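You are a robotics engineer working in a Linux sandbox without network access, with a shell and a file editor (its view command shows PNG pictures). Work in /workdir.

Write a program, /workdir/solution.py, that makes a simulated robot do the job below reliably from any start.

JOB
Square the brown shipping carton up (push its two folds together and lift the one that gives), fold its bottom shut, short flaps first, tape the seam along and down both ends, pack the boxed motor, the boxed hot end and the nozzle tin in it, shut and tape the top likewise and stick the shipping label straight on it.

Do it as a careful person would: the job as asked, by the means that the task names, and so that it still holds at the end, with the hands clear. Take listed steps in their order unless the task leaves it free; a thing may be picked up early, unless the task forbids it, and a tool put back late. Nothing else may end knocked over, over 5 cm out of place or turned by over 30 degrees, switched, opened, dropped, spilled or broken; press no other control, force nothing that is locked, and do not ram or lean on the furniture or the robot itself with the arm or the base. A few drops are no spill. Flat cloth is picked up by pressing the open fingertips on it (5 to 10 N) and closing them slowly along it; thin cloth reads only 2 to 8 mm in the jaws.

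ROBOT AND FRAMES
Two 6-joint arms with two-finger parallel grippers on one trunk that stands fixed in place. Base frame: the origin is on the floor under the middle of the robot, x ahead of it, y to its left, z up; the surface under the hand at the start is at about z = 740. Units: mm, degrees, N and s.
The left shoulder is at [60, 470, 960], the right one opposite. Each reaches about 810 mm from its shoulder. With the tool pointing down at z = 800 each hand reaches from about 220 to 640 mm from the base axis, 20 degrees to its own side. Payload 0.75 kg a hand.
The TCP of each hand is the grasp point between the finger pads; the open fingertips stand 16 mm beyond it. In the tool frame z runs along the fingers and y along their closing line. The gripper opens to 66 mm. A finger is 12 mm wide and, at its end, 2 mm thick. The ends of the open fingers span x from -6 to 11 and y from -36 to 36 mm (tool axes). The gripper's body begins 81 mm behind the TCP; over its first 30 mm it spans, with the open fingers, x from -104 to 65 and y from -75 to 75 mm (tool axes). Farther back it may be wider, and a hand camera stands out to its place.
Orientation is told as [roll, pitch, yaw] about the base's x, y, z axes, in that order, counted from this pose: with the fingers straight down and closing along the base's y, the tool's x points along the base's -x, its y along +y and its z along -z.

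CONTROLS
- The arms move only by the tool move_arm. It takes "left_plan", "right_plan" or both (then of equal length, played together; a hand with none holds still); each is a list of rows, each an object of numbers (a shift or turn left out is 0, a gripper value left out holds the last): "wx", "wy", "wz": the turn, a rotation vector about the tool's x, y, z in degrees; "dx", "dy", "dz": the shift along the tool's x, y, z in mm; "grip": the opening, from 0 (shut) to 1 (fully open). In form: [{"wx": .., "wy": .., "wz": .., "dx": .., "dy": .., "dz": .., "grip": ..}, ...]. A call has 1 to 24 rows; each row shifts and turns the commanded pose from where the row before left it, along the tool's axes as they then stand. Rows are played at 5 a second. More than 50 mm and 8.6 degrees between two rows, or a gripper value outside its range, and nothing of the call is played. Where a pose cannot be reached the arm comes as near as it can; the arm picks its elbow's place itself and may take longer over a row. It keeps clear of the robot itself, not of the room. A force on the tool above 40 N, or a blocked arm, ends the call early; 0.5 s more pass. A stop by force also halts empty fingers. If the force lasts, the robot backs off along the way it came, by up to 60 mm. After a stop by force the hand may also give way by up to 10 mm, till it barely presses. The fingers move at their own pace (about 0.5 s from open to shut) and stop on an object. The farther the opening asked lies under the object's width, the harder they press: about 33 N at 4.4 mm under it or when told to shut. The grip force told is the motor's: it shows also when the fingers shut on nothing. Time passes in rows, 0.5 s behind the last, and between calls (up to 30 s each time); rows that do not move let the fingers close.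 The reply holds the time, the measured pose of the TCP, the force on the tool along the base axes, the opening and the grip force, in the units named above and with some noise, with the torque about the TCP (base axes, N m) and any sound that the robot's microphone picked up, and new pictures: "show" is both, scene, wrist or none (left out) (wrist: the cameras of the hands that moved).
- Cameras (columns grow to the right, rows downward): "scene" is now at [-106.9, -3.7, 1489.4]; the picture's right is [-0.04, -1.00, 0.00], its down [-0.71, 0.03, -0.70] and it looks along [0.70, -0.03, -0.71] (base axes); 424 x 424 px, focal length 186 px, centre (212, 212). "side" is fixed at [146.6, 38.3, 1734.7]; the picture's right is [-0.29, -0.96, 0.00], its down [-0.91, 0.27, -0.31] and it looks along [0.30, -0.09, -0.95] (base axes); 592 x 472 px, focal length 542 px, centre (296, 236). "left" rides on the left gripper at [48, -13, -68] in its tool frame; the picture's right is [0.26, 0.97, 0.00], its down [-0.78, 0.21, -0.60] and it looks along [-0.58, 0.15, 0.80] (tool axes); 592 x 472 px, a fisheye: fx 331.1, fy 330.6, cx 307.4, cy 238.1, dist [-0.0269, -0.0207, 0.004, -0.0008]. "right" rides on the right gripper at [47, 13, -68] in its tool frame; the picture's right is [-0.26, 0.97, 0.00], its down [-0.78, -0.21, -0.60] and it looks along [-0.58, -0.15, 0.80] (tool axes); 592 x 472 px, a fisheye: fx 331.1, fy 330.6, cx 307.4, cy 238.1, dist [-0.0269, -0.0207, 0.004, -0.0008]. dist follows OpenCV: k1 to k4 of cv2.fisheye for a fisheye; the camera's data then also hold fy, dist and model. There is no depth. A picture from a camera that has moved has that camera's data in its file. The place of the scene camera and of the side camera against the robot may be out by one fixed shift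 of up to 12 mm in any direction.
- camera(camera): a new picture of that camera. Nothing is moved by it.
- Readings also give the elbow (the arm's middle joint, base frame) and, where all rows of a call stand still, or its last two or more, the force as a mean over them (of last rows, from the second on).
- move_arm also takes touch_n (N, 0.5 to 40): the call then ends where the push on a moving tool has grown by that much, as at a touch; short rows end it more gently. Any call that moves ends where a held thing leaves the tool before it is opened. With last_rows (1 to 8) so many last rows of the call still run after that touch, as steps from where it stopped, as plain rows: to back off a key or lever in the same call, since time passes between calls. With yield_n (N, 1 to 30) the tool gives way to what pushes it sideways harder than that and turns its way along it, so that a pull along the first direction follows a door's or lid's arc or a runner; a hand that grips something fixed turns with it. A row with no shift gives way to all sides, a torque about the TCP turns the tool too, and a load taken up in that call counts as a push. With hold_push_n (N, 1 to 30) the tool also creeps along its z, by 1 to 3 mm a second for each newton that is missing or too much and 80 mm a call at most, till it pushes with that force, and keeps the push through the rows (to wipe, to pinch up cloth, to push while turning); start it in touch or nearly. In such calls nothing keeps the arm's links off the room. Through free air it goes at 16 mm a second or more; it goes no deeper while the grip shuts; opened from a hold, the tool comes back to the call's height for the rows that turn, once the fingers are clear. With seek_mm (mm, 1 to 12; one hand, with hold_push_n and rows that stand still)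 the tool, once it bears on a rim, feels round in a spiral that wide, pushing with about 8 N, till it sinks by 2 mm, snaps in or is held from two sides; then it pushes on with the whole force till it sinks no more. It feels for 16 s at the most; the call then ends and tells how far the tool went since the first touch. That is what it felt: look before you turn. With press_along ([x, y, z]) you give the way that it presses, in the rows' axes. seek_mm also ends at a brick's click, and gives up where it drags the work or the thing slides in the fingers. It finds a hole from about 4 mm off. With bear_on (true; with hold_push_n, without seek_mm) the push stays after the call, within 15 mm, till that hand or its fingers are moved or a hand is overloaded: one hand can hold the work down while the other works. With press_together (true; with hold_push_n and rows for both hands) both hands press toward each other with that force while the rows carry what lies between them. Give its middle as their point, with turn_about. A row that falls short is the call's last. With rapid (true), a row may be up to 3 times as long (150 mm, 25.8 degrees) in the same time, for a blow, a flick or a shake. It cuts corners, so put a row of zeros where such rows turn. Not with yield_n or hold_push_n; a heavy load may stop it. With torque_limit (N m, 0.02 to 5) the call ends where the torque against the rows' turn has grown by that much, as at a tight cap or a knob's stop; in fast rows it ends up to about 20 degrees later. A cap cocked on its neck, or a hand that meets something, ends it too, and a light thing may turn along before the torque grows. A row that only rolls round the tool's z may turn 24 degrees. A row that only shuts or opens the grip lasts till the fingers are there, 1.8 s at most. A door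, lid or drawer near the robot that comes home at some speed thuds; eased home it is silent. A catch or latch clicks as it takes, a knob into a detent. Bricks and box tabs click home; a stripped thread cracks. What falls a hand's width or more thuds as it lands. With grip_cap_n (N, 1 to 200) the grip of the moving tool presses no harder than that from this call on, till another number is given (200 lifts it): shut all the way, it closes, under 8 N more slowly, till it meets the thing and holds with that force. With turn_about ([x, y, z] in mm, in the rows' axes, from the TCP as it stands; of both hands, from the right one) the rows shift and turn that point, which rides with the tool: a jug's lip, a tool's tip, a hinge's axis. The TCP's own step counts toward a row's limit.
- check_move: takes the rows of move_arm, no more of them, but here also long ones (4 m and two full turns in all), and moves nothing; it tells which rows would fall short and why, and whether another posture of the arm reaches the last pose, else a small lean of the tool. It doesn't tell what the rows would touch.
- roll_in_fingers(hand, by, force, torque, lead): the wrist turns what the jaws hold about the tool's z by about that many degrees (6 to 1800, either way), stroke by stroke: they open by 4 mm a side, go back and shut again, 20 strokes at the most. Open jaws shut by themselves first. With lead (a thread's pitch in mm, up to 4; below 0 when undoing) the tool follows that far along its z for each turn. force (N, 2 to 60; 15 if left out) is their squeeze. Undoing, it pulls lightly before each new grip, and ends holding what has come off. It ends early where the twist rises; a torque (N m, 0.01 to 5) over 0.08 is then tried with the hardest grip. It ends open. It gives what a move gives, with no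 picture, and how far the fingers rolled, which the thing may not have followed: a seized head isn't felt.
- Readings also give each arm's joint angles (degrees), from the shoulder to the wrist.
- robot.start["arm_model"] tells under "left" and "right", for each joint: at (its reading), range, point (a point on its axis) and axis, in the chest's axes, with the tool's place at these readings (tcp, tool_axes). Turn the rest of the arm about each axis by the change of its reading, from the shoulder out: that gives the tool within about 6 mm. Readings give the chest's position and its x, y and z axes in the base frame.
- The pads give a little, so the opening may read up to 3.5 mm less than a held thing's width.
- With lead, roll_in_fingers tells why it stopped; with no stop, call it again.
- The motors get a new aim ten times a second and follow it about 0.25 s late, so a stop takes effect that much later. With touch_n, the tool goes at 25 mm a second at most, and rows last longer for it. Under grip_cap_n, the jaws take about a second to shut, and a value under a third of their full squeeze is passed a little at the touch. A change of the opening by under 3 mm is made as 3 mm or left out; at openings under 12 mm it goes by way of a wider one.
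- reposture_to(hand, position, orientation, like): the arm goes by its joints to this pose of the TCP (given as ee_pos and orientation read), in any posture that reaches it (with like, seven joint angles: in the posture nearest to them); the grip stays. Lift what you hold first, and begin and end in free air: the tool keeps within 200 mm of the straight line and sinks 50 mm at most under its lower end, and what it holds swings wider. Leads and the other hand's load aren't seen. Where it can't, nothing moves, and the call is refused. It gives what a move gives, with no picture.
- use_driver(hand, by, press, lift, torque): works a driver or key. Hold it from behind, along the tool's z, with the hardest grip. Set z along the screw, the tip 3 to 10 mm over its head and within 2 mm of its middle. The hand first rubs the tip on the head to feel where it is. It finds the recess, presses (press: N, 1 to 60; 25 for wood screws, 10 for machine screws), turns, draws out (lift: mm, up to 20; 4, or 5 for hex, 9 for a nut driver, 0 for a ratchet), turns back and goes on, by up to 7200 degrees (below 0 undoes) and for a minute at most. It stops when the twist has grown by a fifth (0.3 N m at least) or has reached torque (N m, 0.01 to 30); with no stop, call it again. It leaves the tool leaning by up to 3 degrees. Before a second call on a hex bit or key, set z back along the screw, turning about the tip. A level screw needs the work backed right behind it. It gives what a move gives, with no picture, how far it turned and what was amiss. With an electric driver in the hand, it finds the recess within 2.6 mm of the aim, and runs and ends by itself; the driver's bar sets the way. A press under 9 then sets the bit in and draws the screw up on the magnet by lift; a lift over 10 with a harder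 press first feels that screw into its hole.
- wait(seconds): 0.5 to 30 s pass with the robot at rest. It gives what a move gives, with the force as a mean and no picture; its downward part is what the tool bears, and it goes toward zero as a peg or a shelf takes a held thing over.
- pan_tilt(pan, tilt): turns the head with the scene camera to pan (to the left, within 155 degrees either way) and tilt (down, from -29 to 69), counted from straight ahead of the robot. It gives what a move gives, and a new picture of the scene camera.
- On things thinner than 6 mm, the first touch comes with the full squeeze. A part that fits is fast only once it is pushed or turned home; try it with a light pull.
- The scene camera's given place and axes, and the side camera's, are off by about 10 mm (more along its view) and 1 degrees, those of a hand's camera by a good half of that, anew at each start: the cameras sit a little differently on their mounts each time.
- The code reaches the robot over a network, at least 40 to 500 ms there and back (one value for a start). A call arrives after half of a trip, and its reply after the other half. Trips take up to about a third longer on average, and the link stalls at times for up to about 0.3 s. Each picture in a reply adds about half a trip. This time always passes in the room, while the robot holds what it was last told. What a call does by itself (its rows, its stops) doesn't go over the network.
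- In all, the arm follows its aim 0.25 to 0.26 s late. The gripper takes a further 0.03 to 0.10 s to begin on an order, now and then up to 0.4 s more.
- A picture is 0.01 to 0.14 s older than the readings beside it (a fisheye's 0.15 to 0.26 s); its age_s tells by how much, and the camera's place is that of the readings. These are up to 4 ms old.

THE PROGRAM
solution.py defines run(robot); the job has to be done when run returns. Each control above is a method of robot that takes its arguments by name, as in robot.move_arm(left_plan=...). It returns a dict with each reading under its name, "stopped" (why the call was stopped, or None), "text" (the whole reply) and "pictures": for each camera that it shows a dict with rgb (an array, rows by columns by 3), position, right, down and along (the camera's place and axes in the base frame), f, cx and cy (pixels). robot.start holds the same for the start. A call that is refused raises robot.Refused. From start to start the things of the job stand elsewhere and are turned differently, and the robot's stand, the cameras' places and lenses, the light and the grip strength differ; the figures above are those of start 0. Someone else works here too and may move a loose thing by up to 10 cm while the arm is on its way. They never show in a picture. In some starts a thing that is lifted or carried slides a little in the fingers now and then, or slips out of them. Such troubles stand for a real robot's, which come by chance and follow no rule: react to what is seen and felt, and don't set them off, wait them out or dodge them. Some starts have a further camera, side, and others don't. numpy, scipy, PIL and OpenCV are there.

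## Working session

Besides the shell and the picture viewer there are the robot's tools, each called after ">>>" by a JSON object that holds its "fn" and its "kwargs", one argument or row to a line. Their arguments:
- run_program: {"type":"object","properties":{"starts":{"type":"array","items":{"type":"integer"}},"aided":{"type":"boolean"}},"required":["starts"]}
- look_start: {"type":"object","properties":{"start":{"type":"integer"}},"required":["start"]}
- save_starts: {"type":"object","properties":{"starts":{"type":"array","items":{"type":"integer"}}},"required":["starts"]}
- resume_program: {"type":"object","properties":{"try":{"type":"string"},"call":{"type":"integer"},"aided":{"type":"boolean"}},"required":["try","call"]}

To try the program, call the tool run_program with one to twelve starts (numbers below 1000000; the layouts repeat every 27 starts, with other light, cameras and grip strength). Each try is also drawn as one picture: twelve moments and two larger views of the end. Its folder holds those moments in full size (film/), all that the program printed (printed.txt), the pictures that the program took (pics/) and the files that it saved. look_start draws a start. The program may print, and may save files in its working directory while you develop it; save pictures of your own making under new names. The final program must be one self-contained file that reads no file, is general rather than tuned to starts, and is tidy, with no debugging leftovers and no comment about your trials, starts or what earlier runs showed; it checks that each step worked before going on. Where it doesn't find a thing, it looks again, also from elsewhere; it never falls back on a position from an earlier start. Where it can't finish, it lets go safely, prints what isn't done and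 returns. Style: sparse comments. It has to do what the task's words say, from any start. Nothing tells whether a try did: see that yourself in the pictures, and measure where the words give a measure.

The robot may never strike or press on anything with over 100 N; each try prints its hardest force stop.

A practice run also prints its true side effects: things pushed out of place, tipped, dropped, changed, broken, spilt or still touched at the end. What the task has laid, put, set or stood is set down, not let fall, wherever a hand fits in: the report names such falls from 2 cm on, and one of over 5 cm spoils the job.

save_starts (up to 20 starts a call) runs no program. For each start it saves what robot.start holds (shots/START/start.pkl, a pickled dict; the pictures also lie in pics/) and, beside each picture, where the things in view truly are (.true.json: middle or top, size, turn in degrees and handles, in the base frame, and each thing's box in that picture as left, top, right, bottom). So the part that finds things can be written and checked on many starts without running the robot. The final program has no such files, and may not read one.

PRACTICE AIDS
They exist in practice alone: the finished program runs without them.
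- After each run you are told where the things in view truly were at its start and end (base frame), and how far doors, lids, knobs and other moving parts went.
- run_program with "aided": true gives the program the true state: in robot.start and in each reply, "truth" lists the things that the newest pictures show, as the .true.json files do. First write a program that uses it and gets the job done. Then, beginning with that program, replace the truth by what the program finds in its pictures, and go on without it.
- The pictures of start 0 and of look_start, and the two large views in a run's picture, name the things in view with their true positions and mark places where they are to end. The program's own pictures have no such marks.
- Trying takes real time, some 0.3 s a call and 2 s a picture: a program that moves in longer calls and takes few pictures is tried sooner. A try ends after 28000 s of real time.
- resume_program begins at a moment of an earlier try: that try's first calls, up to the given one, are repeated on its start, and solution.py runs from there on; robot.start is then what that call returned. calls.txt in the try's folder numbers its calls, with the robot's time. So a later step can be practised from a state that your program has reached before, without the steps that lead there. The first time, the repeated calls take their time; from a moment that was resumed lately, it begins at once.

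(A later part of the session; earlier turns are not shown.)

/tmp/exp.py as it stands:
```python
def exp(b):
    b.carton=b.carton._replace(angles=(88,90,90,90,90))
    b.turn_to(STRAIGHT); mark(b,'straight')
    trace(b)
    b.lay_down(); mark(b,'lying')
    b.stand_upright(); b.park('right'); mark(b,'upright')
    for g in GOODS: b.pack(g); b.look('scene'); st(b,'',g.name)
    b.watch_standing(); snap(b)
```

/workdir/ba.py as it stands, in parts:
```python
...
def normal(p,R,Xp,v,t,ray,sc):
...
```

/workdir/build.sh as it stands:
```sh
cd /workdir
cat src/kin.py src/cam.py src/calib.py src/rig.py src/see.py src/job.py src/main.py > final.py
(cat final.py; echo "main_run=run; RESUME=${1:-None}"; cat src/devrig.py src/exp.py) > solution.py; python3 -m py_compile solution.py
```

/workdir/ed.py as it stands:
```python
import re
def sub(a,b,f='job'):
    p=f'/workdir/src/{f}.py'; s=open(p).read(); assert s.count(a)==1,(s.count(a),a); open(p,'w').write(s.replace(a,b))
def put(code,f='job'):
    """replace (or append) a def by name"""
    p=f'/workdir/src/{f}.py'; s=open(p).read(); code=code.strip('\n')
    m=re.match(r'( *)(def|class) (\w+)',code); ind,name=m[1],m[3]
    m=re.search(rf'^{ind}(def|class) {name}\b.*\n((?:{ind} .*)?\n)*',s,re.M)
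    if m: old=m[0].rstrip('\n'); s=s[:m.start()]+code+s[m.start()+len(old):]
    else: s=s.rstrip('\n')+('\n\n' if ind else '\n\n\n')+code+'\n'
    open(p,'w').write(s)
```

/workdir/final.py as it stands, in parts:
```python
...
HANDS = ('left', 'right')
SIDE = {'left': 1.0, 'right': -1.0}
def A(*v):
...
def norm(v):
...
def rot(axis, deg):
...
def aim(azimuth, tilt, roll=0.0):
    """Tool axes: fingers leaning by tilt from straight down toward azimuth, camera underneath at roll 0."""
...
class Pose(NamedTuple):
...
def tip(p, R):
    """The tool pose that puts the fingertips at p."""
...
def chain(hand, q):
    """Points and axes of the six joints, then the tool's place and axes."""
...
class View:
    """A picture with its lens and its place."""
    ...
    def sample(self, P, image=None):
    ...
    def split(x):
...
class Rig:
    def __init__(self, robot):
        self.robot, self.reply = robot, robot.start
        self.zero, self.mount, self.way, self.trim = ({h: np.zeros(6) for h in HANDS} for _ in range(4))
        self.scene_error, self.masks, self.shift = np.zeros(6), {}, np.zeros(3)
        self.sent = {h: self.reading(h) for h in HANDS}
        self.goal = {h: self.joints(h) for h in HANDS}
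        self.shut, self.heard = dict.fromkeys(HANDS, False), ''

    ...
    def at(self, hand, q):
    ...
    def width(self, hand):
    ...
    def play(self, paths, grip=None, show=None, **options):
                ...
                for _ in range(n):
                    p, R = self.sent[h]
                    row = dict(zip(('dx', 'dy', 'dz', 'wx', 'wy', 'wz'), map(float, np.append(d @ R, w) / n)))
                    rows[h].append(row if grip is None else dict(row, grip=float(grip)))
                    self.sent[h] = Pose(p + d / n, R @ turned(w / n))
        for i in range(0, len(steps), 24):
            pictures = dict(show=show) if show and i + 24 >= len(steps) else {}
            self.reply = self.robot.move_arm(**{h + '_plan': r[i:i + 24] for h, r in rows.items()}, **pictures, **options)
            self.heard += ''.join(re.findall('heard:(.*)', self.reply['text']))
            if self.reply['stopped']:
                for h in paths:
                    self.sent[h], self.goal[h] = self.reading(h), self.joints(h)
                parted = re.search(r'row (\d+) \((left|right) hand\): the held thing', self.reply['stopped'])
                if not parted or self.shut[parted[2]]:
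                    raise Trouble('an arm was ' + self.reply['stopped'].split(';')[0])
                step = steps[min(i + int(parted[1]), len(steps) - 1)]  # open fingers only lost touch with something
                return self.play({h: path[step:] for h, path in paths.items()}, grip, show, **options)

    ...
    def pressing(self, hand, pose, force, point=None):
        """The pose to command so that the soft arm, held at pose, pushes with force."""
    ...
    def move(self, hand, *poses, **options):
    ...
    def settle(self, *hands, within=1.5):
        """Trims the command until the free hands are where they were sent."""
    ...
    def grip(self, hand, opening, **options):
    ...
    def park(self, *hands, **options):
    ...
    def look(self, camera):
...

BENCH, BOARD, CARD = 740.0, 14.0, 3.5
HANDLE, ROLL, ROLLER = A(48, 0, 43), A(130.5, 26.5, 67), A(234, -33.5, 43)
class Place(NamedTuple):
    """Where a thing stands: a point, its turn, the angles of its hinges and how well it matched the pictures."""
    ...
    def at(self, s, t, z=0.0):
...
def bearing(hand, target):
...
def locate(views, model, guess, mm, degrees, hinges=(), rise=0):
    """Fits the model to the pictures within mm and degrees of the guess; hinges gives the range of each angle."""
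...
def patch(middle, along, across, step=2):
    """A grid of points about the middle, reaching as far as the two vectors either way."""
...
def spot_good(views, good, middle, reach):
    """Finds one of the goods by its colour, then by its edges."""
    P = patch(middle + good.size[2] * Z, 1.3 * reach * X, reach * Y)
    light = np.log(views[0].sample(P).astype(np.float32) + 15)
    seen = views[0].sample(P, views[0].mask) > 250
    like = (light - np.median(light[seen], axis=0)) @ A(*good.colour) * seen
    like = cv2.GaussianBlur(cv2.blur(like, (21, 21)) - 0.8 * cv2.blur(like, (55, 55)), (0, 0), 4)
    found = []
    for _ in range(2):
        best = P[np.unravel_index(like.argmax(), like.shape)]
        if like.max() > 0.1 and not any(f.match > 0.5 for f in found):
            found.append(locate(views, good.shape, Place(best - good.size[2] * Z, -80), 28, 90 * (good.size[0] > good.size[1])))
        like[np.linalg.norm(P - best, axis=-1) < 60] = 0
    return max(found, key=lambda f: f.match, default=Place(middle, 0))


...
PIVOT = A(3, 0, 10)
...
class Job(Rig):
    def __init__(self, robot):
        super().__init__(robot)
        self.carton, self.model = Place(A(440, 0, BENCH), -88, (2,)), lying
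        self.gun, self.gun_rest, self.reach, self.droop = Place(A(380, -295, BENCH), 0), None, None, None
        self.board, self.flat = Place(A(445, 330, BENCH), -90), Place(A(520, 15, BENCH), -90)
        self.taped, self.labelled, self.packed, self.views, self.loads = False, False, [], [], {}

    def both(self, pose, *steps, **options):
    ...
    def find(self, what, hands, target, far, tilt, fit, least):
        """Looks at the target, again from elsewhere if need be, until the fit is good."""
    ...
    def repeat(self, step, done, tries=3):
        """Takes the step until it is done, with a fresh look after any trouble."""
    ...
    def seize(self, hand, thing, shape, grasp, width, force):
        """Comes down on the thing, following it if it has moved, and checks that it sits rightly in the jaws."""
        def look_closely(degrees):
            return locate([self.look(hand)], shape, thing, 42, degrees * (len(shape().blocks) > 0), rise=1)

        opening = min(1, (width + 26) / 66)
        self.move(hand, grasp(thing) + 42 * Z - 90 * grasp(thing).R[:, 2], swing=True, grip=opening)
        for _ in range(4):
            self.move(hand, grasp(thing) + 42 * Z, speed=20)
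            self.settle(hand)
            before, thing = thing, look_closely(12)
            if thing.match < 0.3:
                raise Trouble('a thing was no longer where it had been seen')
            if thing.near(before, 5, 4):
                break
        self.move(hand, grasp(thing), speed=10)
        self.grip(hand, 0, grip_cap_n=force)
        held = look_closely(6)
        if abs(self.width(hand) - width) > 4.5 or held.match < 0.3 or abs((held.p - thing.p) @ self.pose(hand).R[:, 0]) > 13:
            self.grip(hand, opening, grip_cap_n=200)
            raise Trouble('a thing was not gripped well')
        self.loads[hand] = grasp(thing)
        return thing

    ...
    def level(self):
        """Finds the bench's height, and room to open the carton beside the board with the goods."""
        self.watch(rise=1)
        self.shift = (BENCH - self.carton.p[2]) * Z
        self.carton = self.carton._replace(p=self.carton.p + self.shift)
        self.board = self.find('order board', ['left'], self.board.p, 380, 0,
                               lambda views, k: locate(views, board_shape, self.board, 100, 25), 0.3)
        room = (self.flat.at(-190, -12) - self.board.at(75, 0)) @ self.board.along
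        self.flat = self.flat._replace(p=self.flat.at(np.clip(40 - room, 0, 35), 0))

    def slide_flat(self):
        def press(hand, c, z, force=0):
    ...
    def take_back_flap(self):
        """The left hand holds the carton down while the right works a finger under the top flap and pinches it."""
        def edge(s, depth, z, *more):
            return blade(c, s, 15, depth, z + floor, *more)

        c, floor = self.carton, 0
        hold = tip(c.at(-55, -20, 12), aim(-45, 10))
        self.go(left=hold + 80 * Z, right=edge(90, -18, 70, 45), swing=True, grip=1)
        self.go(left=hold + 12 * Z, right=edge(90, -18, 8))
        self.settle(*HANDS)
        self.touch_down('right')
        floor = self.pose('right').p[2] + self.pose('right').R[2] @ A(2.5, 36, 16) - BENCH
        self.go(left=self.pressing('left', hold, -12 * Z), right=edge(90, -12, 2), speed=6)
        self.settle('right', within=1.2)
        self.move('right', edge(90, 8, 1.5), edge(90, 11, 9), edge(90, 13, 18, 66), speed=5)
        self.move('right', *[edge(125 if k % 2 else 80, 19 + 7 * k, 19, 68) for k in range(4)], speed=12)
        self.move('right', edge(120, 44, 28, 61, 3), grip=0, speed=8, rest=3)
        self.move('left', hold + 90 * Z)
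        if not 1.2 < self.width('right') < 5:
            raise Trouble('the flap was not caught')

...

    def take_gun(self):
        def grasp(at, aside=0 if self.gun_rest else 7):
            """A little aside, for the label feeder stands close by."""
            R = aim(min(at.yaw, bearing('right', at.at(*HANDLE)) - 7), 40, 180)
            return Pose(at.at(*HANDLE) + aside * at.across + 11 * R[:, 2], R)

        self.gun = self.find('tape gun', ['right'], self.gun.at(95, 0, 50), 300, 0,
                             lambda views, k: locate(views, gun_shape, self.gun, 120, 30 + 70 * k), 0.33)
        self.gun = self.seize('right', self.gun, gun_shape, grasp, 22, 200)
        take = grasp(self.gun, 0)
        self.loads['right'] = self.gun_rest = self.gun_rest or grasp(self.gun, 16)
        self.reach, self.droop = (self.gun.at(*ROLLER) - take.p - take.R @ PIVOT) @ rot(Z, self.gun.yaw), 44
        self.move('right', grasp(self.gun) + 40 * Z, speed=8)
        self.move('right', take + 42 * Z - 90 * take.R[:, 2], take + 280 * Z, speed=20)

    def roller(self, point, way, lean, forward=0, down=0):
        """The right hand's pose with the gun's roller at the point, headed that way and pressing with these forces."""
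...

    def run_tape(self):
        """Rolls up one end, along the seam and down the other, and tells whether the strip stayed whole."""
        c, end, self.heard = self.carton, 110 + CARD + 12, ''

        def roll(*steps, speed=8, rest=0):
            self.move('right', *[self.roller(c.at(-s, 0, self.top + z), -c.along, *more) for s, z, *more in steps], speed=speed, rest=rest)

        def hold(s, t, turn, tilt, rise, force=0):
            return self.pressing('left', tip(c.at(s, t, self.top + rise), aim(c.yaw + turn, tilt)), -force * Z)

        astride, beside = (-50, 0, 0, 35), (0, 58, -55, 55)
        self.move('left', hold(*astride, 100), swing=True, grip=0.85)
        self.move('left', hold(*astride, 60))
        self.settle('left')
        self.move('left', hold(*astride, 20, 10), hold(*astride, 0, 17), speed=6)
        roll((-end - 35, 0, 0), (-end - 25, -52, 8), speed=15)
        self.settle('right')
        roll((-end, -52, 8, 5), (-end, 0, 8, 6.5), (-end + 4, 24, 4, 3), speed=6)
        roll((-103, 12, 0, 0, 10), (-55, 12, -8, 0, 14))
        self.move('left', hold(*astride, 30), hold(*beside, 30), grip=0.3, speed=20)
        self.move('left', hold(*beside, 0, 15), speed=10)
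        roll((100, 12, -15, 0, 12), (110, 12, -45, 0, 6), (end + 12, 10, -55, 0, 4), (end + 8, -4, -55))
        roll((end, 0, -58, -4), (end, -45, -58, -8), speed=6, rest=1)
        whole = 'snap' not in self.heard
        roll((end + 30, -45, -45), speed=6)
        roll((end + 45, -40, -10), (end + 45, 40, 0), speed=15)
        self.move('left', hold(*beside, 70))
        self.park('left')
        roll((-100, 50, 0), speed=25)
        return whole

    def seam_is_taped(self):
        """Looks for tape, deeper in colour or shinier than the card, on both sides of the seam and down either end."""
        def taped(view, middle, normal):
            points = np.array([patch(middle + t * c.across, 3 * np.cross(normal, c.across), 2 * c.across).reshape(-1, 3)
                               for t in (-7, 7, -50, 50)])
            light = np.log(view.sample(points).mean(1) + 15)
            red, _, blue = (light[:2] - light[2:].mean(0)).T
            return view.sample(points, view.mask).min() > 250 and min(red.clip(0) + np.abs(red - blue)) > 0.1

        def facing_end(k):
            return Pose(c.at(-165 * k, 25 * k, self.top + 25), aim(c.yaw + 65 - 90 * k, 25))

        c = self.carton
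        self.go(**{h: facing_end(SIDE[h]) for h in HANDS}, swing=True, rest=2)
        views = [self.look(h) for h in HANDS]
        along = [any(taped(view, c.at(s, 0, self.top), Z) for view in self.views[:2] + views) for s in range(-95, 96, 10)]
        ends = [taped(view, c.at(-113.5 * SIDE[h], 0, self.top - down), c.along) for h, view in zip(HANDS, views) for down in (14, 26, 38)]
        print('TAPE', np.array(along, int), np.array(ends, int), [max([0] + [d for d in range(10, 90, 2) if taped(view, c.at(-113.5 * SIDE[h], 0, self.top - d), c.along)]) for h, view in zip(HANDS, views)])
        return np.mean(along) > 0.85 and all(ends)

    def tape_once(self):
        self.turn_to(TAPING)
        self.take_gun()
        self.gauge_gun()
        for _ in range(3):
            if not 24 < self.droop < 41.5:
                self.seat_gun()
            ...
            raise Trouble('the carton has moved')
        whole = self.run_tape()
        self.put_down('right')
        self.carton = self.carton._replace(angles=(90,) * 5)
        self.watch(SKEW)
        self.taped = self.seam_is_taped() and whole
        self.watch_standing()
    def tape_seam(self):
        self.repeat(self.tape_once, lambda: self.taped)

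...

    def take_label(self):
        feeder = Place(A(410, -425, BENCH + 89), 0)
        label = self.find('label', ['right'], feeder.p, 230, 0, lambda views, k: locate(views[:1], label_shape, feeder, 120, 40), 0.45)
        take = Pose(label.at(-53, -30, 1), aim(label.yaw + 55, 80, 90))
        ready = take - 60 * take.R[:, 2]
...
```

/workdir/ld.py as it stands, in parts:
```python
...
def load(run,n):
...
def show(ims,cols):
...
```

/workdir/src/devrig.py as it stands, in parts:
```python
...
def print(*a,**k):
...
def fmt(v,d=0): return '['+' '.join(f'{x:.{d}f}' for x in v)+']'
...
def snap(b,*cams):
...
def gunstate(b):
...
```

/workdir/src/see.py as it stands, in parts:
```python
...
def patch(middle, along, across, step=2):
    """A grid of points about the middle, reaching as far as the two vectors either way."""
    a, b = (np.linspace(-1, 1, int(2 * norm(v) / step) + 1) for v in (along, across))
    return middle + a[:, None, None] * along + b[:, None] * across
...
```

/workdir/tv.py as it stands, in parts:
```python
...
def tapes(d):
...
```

View /workdir/v/a.jpg

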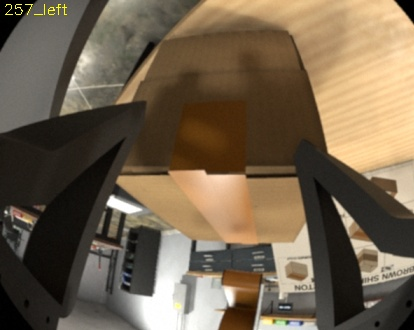

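```bash
cd /workdir
cat > /tmp/g.py <<'E'
from tv import *
import pickle
ims=[]; D=[]
for d in sorted(glob.glob('runs/101_*')):
    seen=set()
    for name,c,top,far,ends in tapes(d):
        D.append((name,tuple(c),top,[(v.pic,v.p,v.R,v.mask) for v in far+ends]))
        if top in seen: continue
        seen.add(top)
        P=patch(c.at(0,0,top),125*c.along,50*c.across,1); im=np.hstack([v.sample(P) for v in far[:1]]); im[::10,[26,74]]=255
        cv2.putText(im,name[9:],(2,10),0,.4,(255,255,0)); ims.append(np.pad(im,((1,1),(2,2),(0,0))))
pickle.dump(D,open('cal/tapes101.pkl','wb'))
show(ims,8)
E
./py /tmp/g.py
```

```text
Traceback (most recent call last):
  File "/tmp/g.py", line 13, in <module>
    show(ims,8)
    ~~~~^^^^^^^
  File "/workdir/ld.py", line 17, in show
    cv2.imwrite('/workdir/v/a.jpg',np.vstack([np.hstack(ims[i:i+cols]) for i in range(0,len(ims),cols)])[...,::-1])
                                              ~~~~~~~~~^^^^^^^^^^^^^^^
ValueError: all the input array dimensions except for the concatenation axis must match exactly, but along dimension 0, the array at index 0 has size 253 and the array at index 1 has size 252
```

View /workdir/v/a.jpg

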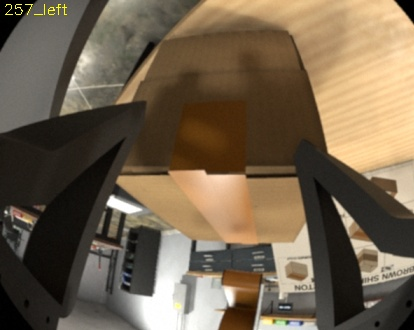

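```bash
cd /workdir && sed -i 's/int(2 \* norm(v) \/ step) + 1/round(2 * norm(v) \/ step) + 1/' src/see.py && sh build.sh && ./py /tmp/g.py
```

```text
(no output)
```

View /workdir/v/a.jpg

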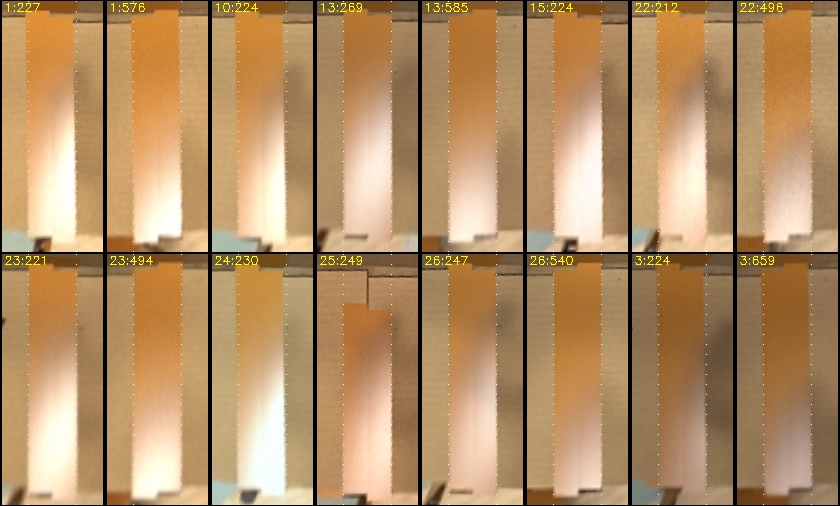

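```bash
cd /workdir
cat > /tmp/g.py <<'E'
from ld import *
D=pickle.load(open('cal/tapes101.pkl','rb'))
def feat(view,c,middle,normal):
    points=np.array([patch(middle+t*c.across,4*np.cross(normal,c.across),2*c.across).reshape(-1,3) for t in (-17,17,-31,31)])
    light=np.log(view.sample(points).mean(1)+4); red,_,blue=(light[:2]-light[2:]).T
    seen=(view.sample(points,view.mask).min(1)>250).reshape(2,2).all(0)
    f=np.abs(red-blue)+normal[2]*red.clip(0) if normal[2] else red-blue
    return min(f[seen],default=0)
seen=set()
for name,c,top,V in D:
    if (name.split(':')[0],top) in seen: continue
    seen.add((name.split(':')[0],top))
    c=Place(*c); V=[View(*v) for v in V]
    al=[max(feat(v,c,c.at(s,0,top),Z) for v in V) for s in range(-100,101,10)]
    print(name[9:],' | '.join(fmt([100*feat(v,c,c.at(-113.5*SIDE[h],0,top-d),c.along) for d in (12,22,32,42,52,72,82)]) for h,v in zip(HANDS,V[2:])),fmt(100*np.sort(al)[:4]))
E
./py /tmp/g.py
```

```text
1:227 [88 85 86 87 86 -3 -5] | [66 64 65 68 76 0 -0] [49 50 55 57]
1:576 [91 81 77 79 54 56 56] | [64 67 72 74 76 73 68] [54 55 57 58]
10:224 [95 89 87 86 85 -2 -4] | [59 59 59 64 70 0 1] [57 58 61 64]
13:269 [89 84 78 73 69 -2 -4] | [69 66 65 65 67 0 -0] [55 58 60 61]
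13:585 [79 70 65 53 43 43 53] | [59 61 62 68 74 72 68] [59 60 60 65]
15:224 [91 -1 -4 -2 -1 -4 -6] | [69 66 67 68 73 -1 -1] [44 51 55 55]
22:212 [90 86 82 71 72 -4 -6] | [55 52 56 61 64 -1 -0] [46 48 48 50]
22:496 [83 75 74 35 46 53 46] | [58 63 65 68 75 72 67] [48 49 49 50]
23:221 [96 -2 -10 -0 0 -12 -15] | [74 70 73 75 73 -1 -1] [64 67 70 70]
23:494 [83 76 72 68 49 54 46] | [67 67 72 69 76 72 71] [62 64 65 68]
24:230 [97 91 87 83 84 -5 -7] | [70 67 68 71 74 0 -1] [63 66 70 70]
25:249 [-3 -5 -6 -3 2 -9 -13] | [65 63 63 68 71 0 0] [2 7 10 47]
26:247 [89 86 84 21 -2 -11 -11] | [54 56 58 59 61 -0 -0] [49 49 49 50]
26:540 [84 78 78 28 1 49 48] | [57 59 64 66 71 70 67] [31 42 46 49]
3:224 [102 102 94 19 -1 -10 -12] | [61 59 58 62 65 -1 -1] [48 52 53 55]
3:659 [90 77 76 83 58 59 65] | [60 61 62 65 73 69 64] [50 50 51 51]
```

```bash
cd /workdir && cat > /tmp/g.py <<'E'
from ld import *
import glob
for d in sorted(glob.glob('runs/101_*')):
    L=pickle.load(open(d+'/log.pkl','rb'))
    e=lambda l:chain(l[1],l[5])[2]-chain(l[1],l[2])[2]
    T=[l for l in L if l[0]=='run_tape' and e(l)[2]>7]
    print(d[9:],' '.join(f'{chain(l[1],l[5])[2][2]:.0f}:{e(l)[2]:.0f}/{norm(l[7]):.0f}' for l in T[:2]+T[-2:]))
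import collections
F=collections.defaultdict(list)
for d in sorted(glob.glob('runs/101_*')):
    for l in pickle.load(open(d+'/log.pkl','rb')): F[l[0],l[1][0]].append(norm(l[7]))
print({k:fmt(np.sort(v)[-4:]) for k,v in F.items() if max(v)>25})
E
./py /tmp/g.py; grep -A3 "STOP 554" runs/101_start25/log.txt | cut -c1-150; grep -h "out of reach" runs/101_*/log.txt | cut -c1-150;  grep -l "out of reach" runs/101_*/log.txt; grep  "leant" runs/101_*/log.txt | cut -c10-90
```

```text
start1 937:35/25 936:34/21 862:32/32 861:33/24
start10 935:33/29 933:32/22 935:33/30 932:31/24
start13 936:34/29 935:33/21 863:33/34 861:32/25
start15 938:35/29 935:33/23 938:35/29 935:33/23
start22 936:34/29 934:32/23 862:32/31 860:32/24
start23 938:37/31 935:35/24 863:35/35 861:35/24
start24 933:34/29 932:33/21 933:34/29 932:33/21
start25 938:39/33 935:37/23 935:37/23 864:38/38
start26 940:33/28 938:32/20 865:31/32 864:31/24
start3 937:32/26 934:30/18 862:31/27 862:31/22
{('slide_flat', 'l'): '[25 25 26 28]', ('slide_flat', 'r'): '[26 27 27 28]', ('take_back_flap', 'l'): '[25 25 25 26]', ('touch_down', 'r'): '[23 23 25 26]', ('grip', 'r'): '[13 15 30 32]', ('bend_in', 'l'): '[24 25 27 29]', ('bend_in', 'r'): '[27 28 28 31]', ('turn_in', 'r'): '[23 25 25 25]', ('seize', 'r'): '[9 10 28 34]', ('run_tape', 'l'): '[34 35 36 38]', ('put_down', 'r'): '[14 14 20 29]'}
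STOP 554 stopped in row 5 (left hand): the force on the tool passed its limit at 40 N (the readings are 
TROUBLE 554 an arm was stopped in row 5 (left hand): the force on the tool passed its limit at 40 N (t ['tape_once:1190', 'run_tape:1143', 'roll:1133'
  resync 568 left
  resync 569 right
  TEXT 339 left hand out of reach, approached as far as the arm can: row 4 (row 4: the arm would meet the robot's body; short by 3.0 mm and 0.0 degree
  TEXT 340 left hand out of reach, approached as far as the arm can: row 1 (row 1: the arm would meet the robot's body; short by 12.0 mm and 1.0 degre
  TEXT 341 left hand out of reach, approached as far as the arm can: row 1 (row 1: the arm would meet the robot's body; short by 5.0 mm and 1.0 degree
runs/101_start13/log.txt
start1/log.txt:  TEXT 259 the right wrist leant on something, up to 13 N
start13/log.txt:  TEXT 304 the right wrist leant on something, up to 12 N
start13/log.txt:  TEXT 305 the right wrist leant on something, up to 9 N
start23/log.txt:  TEXT 253 the right wrist leant on something, up to 9 N
start25/log.txt:  TEXT 282 the right wrist leant on something, up to 7 N
start26/log.txt:  TEXT 280 the right wrist leant on something, up to 9 N
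start3/log.txt:  TEXT 406 the right wrist leant on something, up to 9 N
```

```bash
cd /workdir && cat > /tmp/e.py <<'E'
from ed import *
put('''    def take_gun(self):
        def grasp(at, most=17):
            """A little aside where the label feeder stands close by."""
            R = aim(min(at.yaw, bearing('right', at.at(*HANDLE)) - 7), 40, 180)
            aside = np.clip(145 - (at.p - self.label.p) @ self.label.across, 0, most)
            return Pose(at.at(*HANDLE) + aside * at.across + 11 * R[:, 2], R)

        self.gun = self.find('tape gun', ['right'], self.gun.at(95, 0, 50), 300, 0,
                             lambda views, k: locate(views, gun_shape, self.gun, 120, 30 + 70 * k), 0.33)
        self.gun = self.seize('right', self.gun, gun_shape, grasp, 22, 200)
        take = grasp(self.gun, 0)
        self.loads['right'] = self.gun_rest = self.gun_rest or grasp(self.gun)
        self.reach, self.droop = (self.gun.at(*ROLLER) - take.p - take.R @ PIVOT) @ rot(Z, self.gun.yaw), 44
        self.move('right', grasp(self.gun) + 40 * Z, speed=8)
        self.move('right', take + 42 * Z - 90 * take.R[:, 2], take + 280 * Z, speed=20)
''')
put('''    def run_tape(self):
        """Rolls up one end, along the seam and down the other, steering against the way the gun gives in the jaws."""
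        def roll(*steps, speed=8, rest=0):
            poses = [self.roller(c.at(-s, t, self.top + z), -c.along, *more) for s, t, z, *more in steps]
            self.move('right', *poses, speed=speed, rest=rest)

        def hold(s, t, turn, tilt, rise, force=0):
            return self.pressing('left', tip(c.at(s, t, self.top + rise), aim(c.yaw + turn, tilt)), -force * Z)

        c, end, astride, beside = self.carton, 110 + CARD + 12, (-50, 0, 0, 35), (0, 58, -55, 55)
        self.move('left', hold(*astride, 100), swing=True, grip=0.85)
        self.move('left', hold(*astride, 60))
        self.settle('left')
        self.move('left', hold(*astride, 20, 10), hold(*astride, 0, 13 if self.packed else 15), speed=6)
        roll((-end - 35, 0, 0, 0), (-end - 25, 0, -52, 8), speed=15)
        self.settle('right')
        roll((-end, 0, -52, 8, 5), (-end, 0, 0, 8, 6.5), (-end + 4, 0, 24, 4, 3), speed=6)
        roll((-103, 2, 12, 0, 0, 10), (-55, 6, 12, -8, 0, 14))
        self.move('left', hold(*astride, 30), hold(*beside, 30), grip=0.3, speed=20)
        self.move('left', hold(*beside, 0, 15), speed=10)
        roll((100, 7, 12, -15, 0, 12), (110, 7, 12, -45, 0, 6), (end + 12, 7, 10, -58, 0, 4), (end + 8, 7, -2, -62))
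        roll((end, 13, 0, -62, -4.5), (end, 18, -48, -62, -6.5), speed=6, rest=1)
        roll((end + 30, 12, -45, -45), speed=6)
        roll((end + 45, 0, -40, -10), (end + 45, 0, 40, 0), speed=15)
        self.move('left', hold(*beside, 70))
        self.park('left')
        roll((-100, 0, 50, 0), speed=25)
''')
put('''    def seam_is_taped(self):
        """Looks for the tape's two edges all along the seam and down either end."""
        def taped(view, middle, normal):
            points = np.array([patch(middle + t * c.across, 3 * np.cross(normal, c.across), 2 * c.across).reshape(-1, 3)
                               for t in (-17, 17, -31, 31)])
            light = np.log(view.sample(points).mean(1) + 4)
            red, _, blue = (light[:2] - light[2:]).T
            seen = (view.sample(points, view.mask) > 250).reshape(2, 2, -1).all((0, 2))
            contrast = np.abs(red - blue) + red.clip(0) if normal is Z else red - blue  # on top it may glare
            return min(contrast[seen], default=0) > 0.22

        def facing_end(hand):
            return Pose(c.at(-165 * SIDE[hand], 25 * SIDE[hand], self.top + 25), aim(c.yaw + 65 - 90 * SIDE[hand], 25))

        c = self.carton
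        self.both(facing_end, (), swing=True, rest=2)
        views = [self.look(h) for h in HANDS]
        along = [any(taped(view, c.at(s, 0, self.top), Z) for view in self.views[:2] + views) for s in range(-100, 101, 10)]
        ends = [taped(view, c.at(-113.5 * SIDE[h], 0, self.top - down), c.along)
                for h, view in zip(HANDS, views) for down in range(12, 40 if self.packed else 50, 9)]
        return all(along + ends)
''')
sub("""        whole = self.run_tape()
""","""        self.run_tape()
""")
sub("self.seam_is_taped() and whole","self.seam_is_taped()")
sub("self.repeat(self.tape_once, lambda: self.taped)","self.repeat(self.tape_once, lambda: self.taped, 5)")
sub("self.shut, self.heard = dict.fromkeys(HANDS, False), ''","self.shut = dict.fromkeys(HANDS, False)",'rig')
sub("""            self.heard += ''.join(re.findall('heard:(.*)', self.reply['text']))
""","",'rig')
sub("""        opening = min(1, (width + 26) / 66)
""","")
sub("swing=True, grip=opening)","swing=True, grip=1)")
sub("self.grip(hand, opening, grip_cap_n=200)","self.grip(hand, 1, grip_cap_n=200)")
sub("""        self.board, self.flat = Place(A(445, 330, BENCH), -90), Place(A(520, 15, BENCH), -90)
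""","""        self.board, self.flat = Place(A(445, 330, BENCH), -90), Place(A(520, 15, BENCH), -90)
        self.label = Place(A(410, -425, BENCH + 89), 0)
""")
sub("""    def take_label(self):
        feeder = Place(A(410, -425, BENCH + 89), 0)
        label = self.find('label', ['right'], feeder.p, 230, 0, lambda views, k: locate(views[:1], label_shape, feeder, 120, 40), 0.45)
""","""    def find_label(self):
        self.label = self.find('label', ['right'], self.label.p, 230, 0,
                               lambda views, k: locate(views[:1], label_shape, self.label, 120, 40), 0.45)
        return self.label

    def take_label(self):
        label = self.find_label()
""")
sub("""        self.flat = self.flat._replace(p=self.flat.at(np.clip(40 - room, 0, 35), 0))
""","""        self.flat = self.flat._replace(p=self.flat.at(np.clip(40 - room, 0, 35), 0))
        self.find_label()
""")
E
./py /tmp/e.py; awk '/MARK turn_over/{p=1} /MARK pack/{p=0} p' runs/101_start13/log.txt | grep -v "resync" | cut -c1-130 | head -16
```

```text
MARK turn_over 326
#333 SEE upright [391 18 740] -87 [92 -26 -1 -29 -1] m0.43 T  bt=-26 ft=-29 lb=90 rb=90 a=87 c[394 15 792] l-88/0 hz1.00
#337 SEE shape [487 301 754] -92 [] m0.49
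#337 SEE shape [170 202 754] -117 [] m0.58
  TEXT 339 left hand out of reach, approached as far as the arm can: row 4 (row 4: the arm would meet the robot's body; short by 3
  TEXT 340 left hand out of reach, approached as far as the arm can: row 1 (row 1: the arm would meet the robot's body; short by 1
  TEXT 341 left hand out of reach, approached as far as the arm can: row 1 (row 1: the arm would meet the robot's body; short by 5
#343 SEE shape [141 191 751] -107 [] m0.28
TROUBLE 343 a thing was no longer where it had been seen ['<lambda>:1291', 'pack:1274', 'seize:849']
#357 SEE upright [391 18 740] -87 [92 -26 -1 -29 -1] m0.44 T  bb=90 bt=-26 ft=-29 lb=90 rb=90 a=87 c[394 15 792] l-88/0 hz1.00
#360 SEE shape [487 301 754] -92 [] m0.50
#366 SEE shape [487 300 752] -92 [] m0.85
#369 SEE shape [484 300 752] -92 [] m0.89
#382 SEE shape [352 18 747] -88 [] m0.79
#388 SEE upright [389 19 740] -87 [92 -26 -2 -28 -1] m0.41 T  bt=-26 ft=-29 lb=90 rb=90 a=87 c[392 16 792] l-88/-0 hz1.00
 T  bt=-26 ft=-29 lb=90 rb=90 a=87 c[392 16 792] l-88/-0 hz1.00 |  motor [355 16 767] y-89.0 t3
```

```bash
cd /workdir && cat > /tmp/e.py <<'E'
from ed import *
sub("seen = views[0].sample(P, views[0].mask) > 250","seen = (views[0].sample(P, views[0].mask) > 250) & (P[..., 0] > BENCH_EDGE)",'see')
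sub("BENCH, BOARD, CARD = 740.0, 14.0, 3.5","BENCH, BENCH_EDGE, BOARD, CARD = 740.0, 240.0, 14.0, 3.5",'see')
sub("f.match > 0.5 for f in found","f.match > 0.44 for f in found",'see')
E
./py /tmp/e.py; cat >> src/exp_all.py <<'E'
_rt=Job.run_tape
def rt(s):
    go=Job.go
    def g(s,**k):
        go(s,**k)
        if 'right' in k and s.robot.truth and k['speed']<9: snap(s,'scene'); gunstate(s); print(' w',s.width('right'),s.robot.n)
    Job.go=g
    try: _rt(s)
    finally: Job.go=go
Job.run_tape=rt
_sit=Job.seam_is_taped
def sit(s):
    r=_sit(s); print('TAPE',r); return r
Job.seam_is_taped=sit
E
cp src/exp_all.py src/exp.py; sh build.sh; ./py dry.py 2>&1 | grep -v "TAPE\|MARK" | cut -c1-150 | tail; awk '/MARK turn_over/{p=1} /MARK pack/{p=0} p' runs/101_start1/log.txt | grep -v "resync" | cut -c1-130 | tail -14;  grep -B6 -A8 "STOP 166" runs/101_start25/log.txt | cut -c1-100
```

```text
NEAR fold_short_flaps:1028 left 11 [11. 36. 16.] 0 1
NEAR fold_short_flaps:1028 right 12 [ 11. -36.  16.] 0 1
NEAR fold_short_flaps:1028 left 11 [11. 36. 16.] 0 1
NEAR fold_short_flaps:1028 right 11 [ 11. -36.  16.] 0 1
WARN turn_carton:992 right 1 [262 -222 1003] [51 14 127 36 12 -48]
The carton is packed, taped and labelled.
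cpu 4
dry ok
#345 SEE upright [384 17 740] -87 [92 -27 -2 -29 1] m0.39 T  bb=90 bt=-27 ft=-28 lb=90 rb=90 a=87 c[384 18 792] l-87/0 hz1.00
 T  bb=90 bt=-27 ft=-28 lb=90 rb=90 a=87 c[384 18 792] l-87/0 hz1.00 | ot end [424 13 762] y-86.0 t0
#349 SEE shape [332 305 754] -80 [] m0.90
#355 SEE shape [331 304 754] -80 [] m0.81
#358 SEE shape [330 303 754] -80 [] m0.86
STOP 360 stopped in row 4 (left hand): the held thing left the tool; the commanded pose is now the measu
TROUBLE 360 an arm was stopped in row 4 (left hand): the held thing left the tool ['pack_goods:1291', '<lambda>:1291', 'pack:1276'
#376 SEE upright [384 17 740] -87 [92 -27 -2 -29 0] m0.39 T  bb=90 bt=-27 ft=-28 lb=90 rb=90 a=87 c[384 18 792] l-87/0 hz1.00
#380 SEE shape [413 325 754] -80 [] m0.85
#384 SEE shape [414 322 754] -80 [] m0.81
#387 SEE shape [413 323 754] -80 [] m0.89
#398 SEE shape [378 85 747] -80 [] m0.83
#403 SEE upright [384 17 740] -87 [92 -27 -2 -28 0] m0.40 T  bb=90 bt=-27 ft=-28 lb=90 rb=90 a=87 c[383 18 792] l-87/0 hz1.00
 T  bb=90 bt=-27 ft=-28 lb=90 rb=90 a=87 c[383 18 792] l-87/0 hz1.00 | le tin [378 87 759] y-100.0 t0
MARK fold_shut 142
#151 SEE upside_ [393 -45 740] -35 [87 46 87 45 87] m0.34 T  bb=48 fb=47 lb=90 rb=90 a=87 c[392 -41 
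  resync 153 right
#155 SEE gun_sha [403 -325 740] 8 [] m0.64
#161 SEE gun_sha [399 -325 739] 8 [] m0.84
#164 SEE gun_sha [399 -313 738] 5 [] m0.73
STOP 166 stopped in row 4 (right hand): the held thing left the tool; the commanded pose is now the 
TROUBLE 166 an arm was stopped in row 4 (right hand): the held thing left the tool ['tape_seam:1198'
  resync 177 left
#180 SEE upside_ [393 -45 740] -35 [88 46 88 47 87] m0.36 T  bb=48 fb=47 lb=90 rb=90 a=87 c[392 -41 
#183 SEE gun_sha [387 -328 739] 9 [] m0.64
#190 SEE gun_sha [384 -329 740] 9 [] m0.81
#193 SEE gun_sha [382 -323 739] 7 [] m0.79
#201 SEE held_gu [-10 10 -2] -8 [] m0.34
#211 SEE held_gu [-14 7 -1] 2 [] m0.31
```

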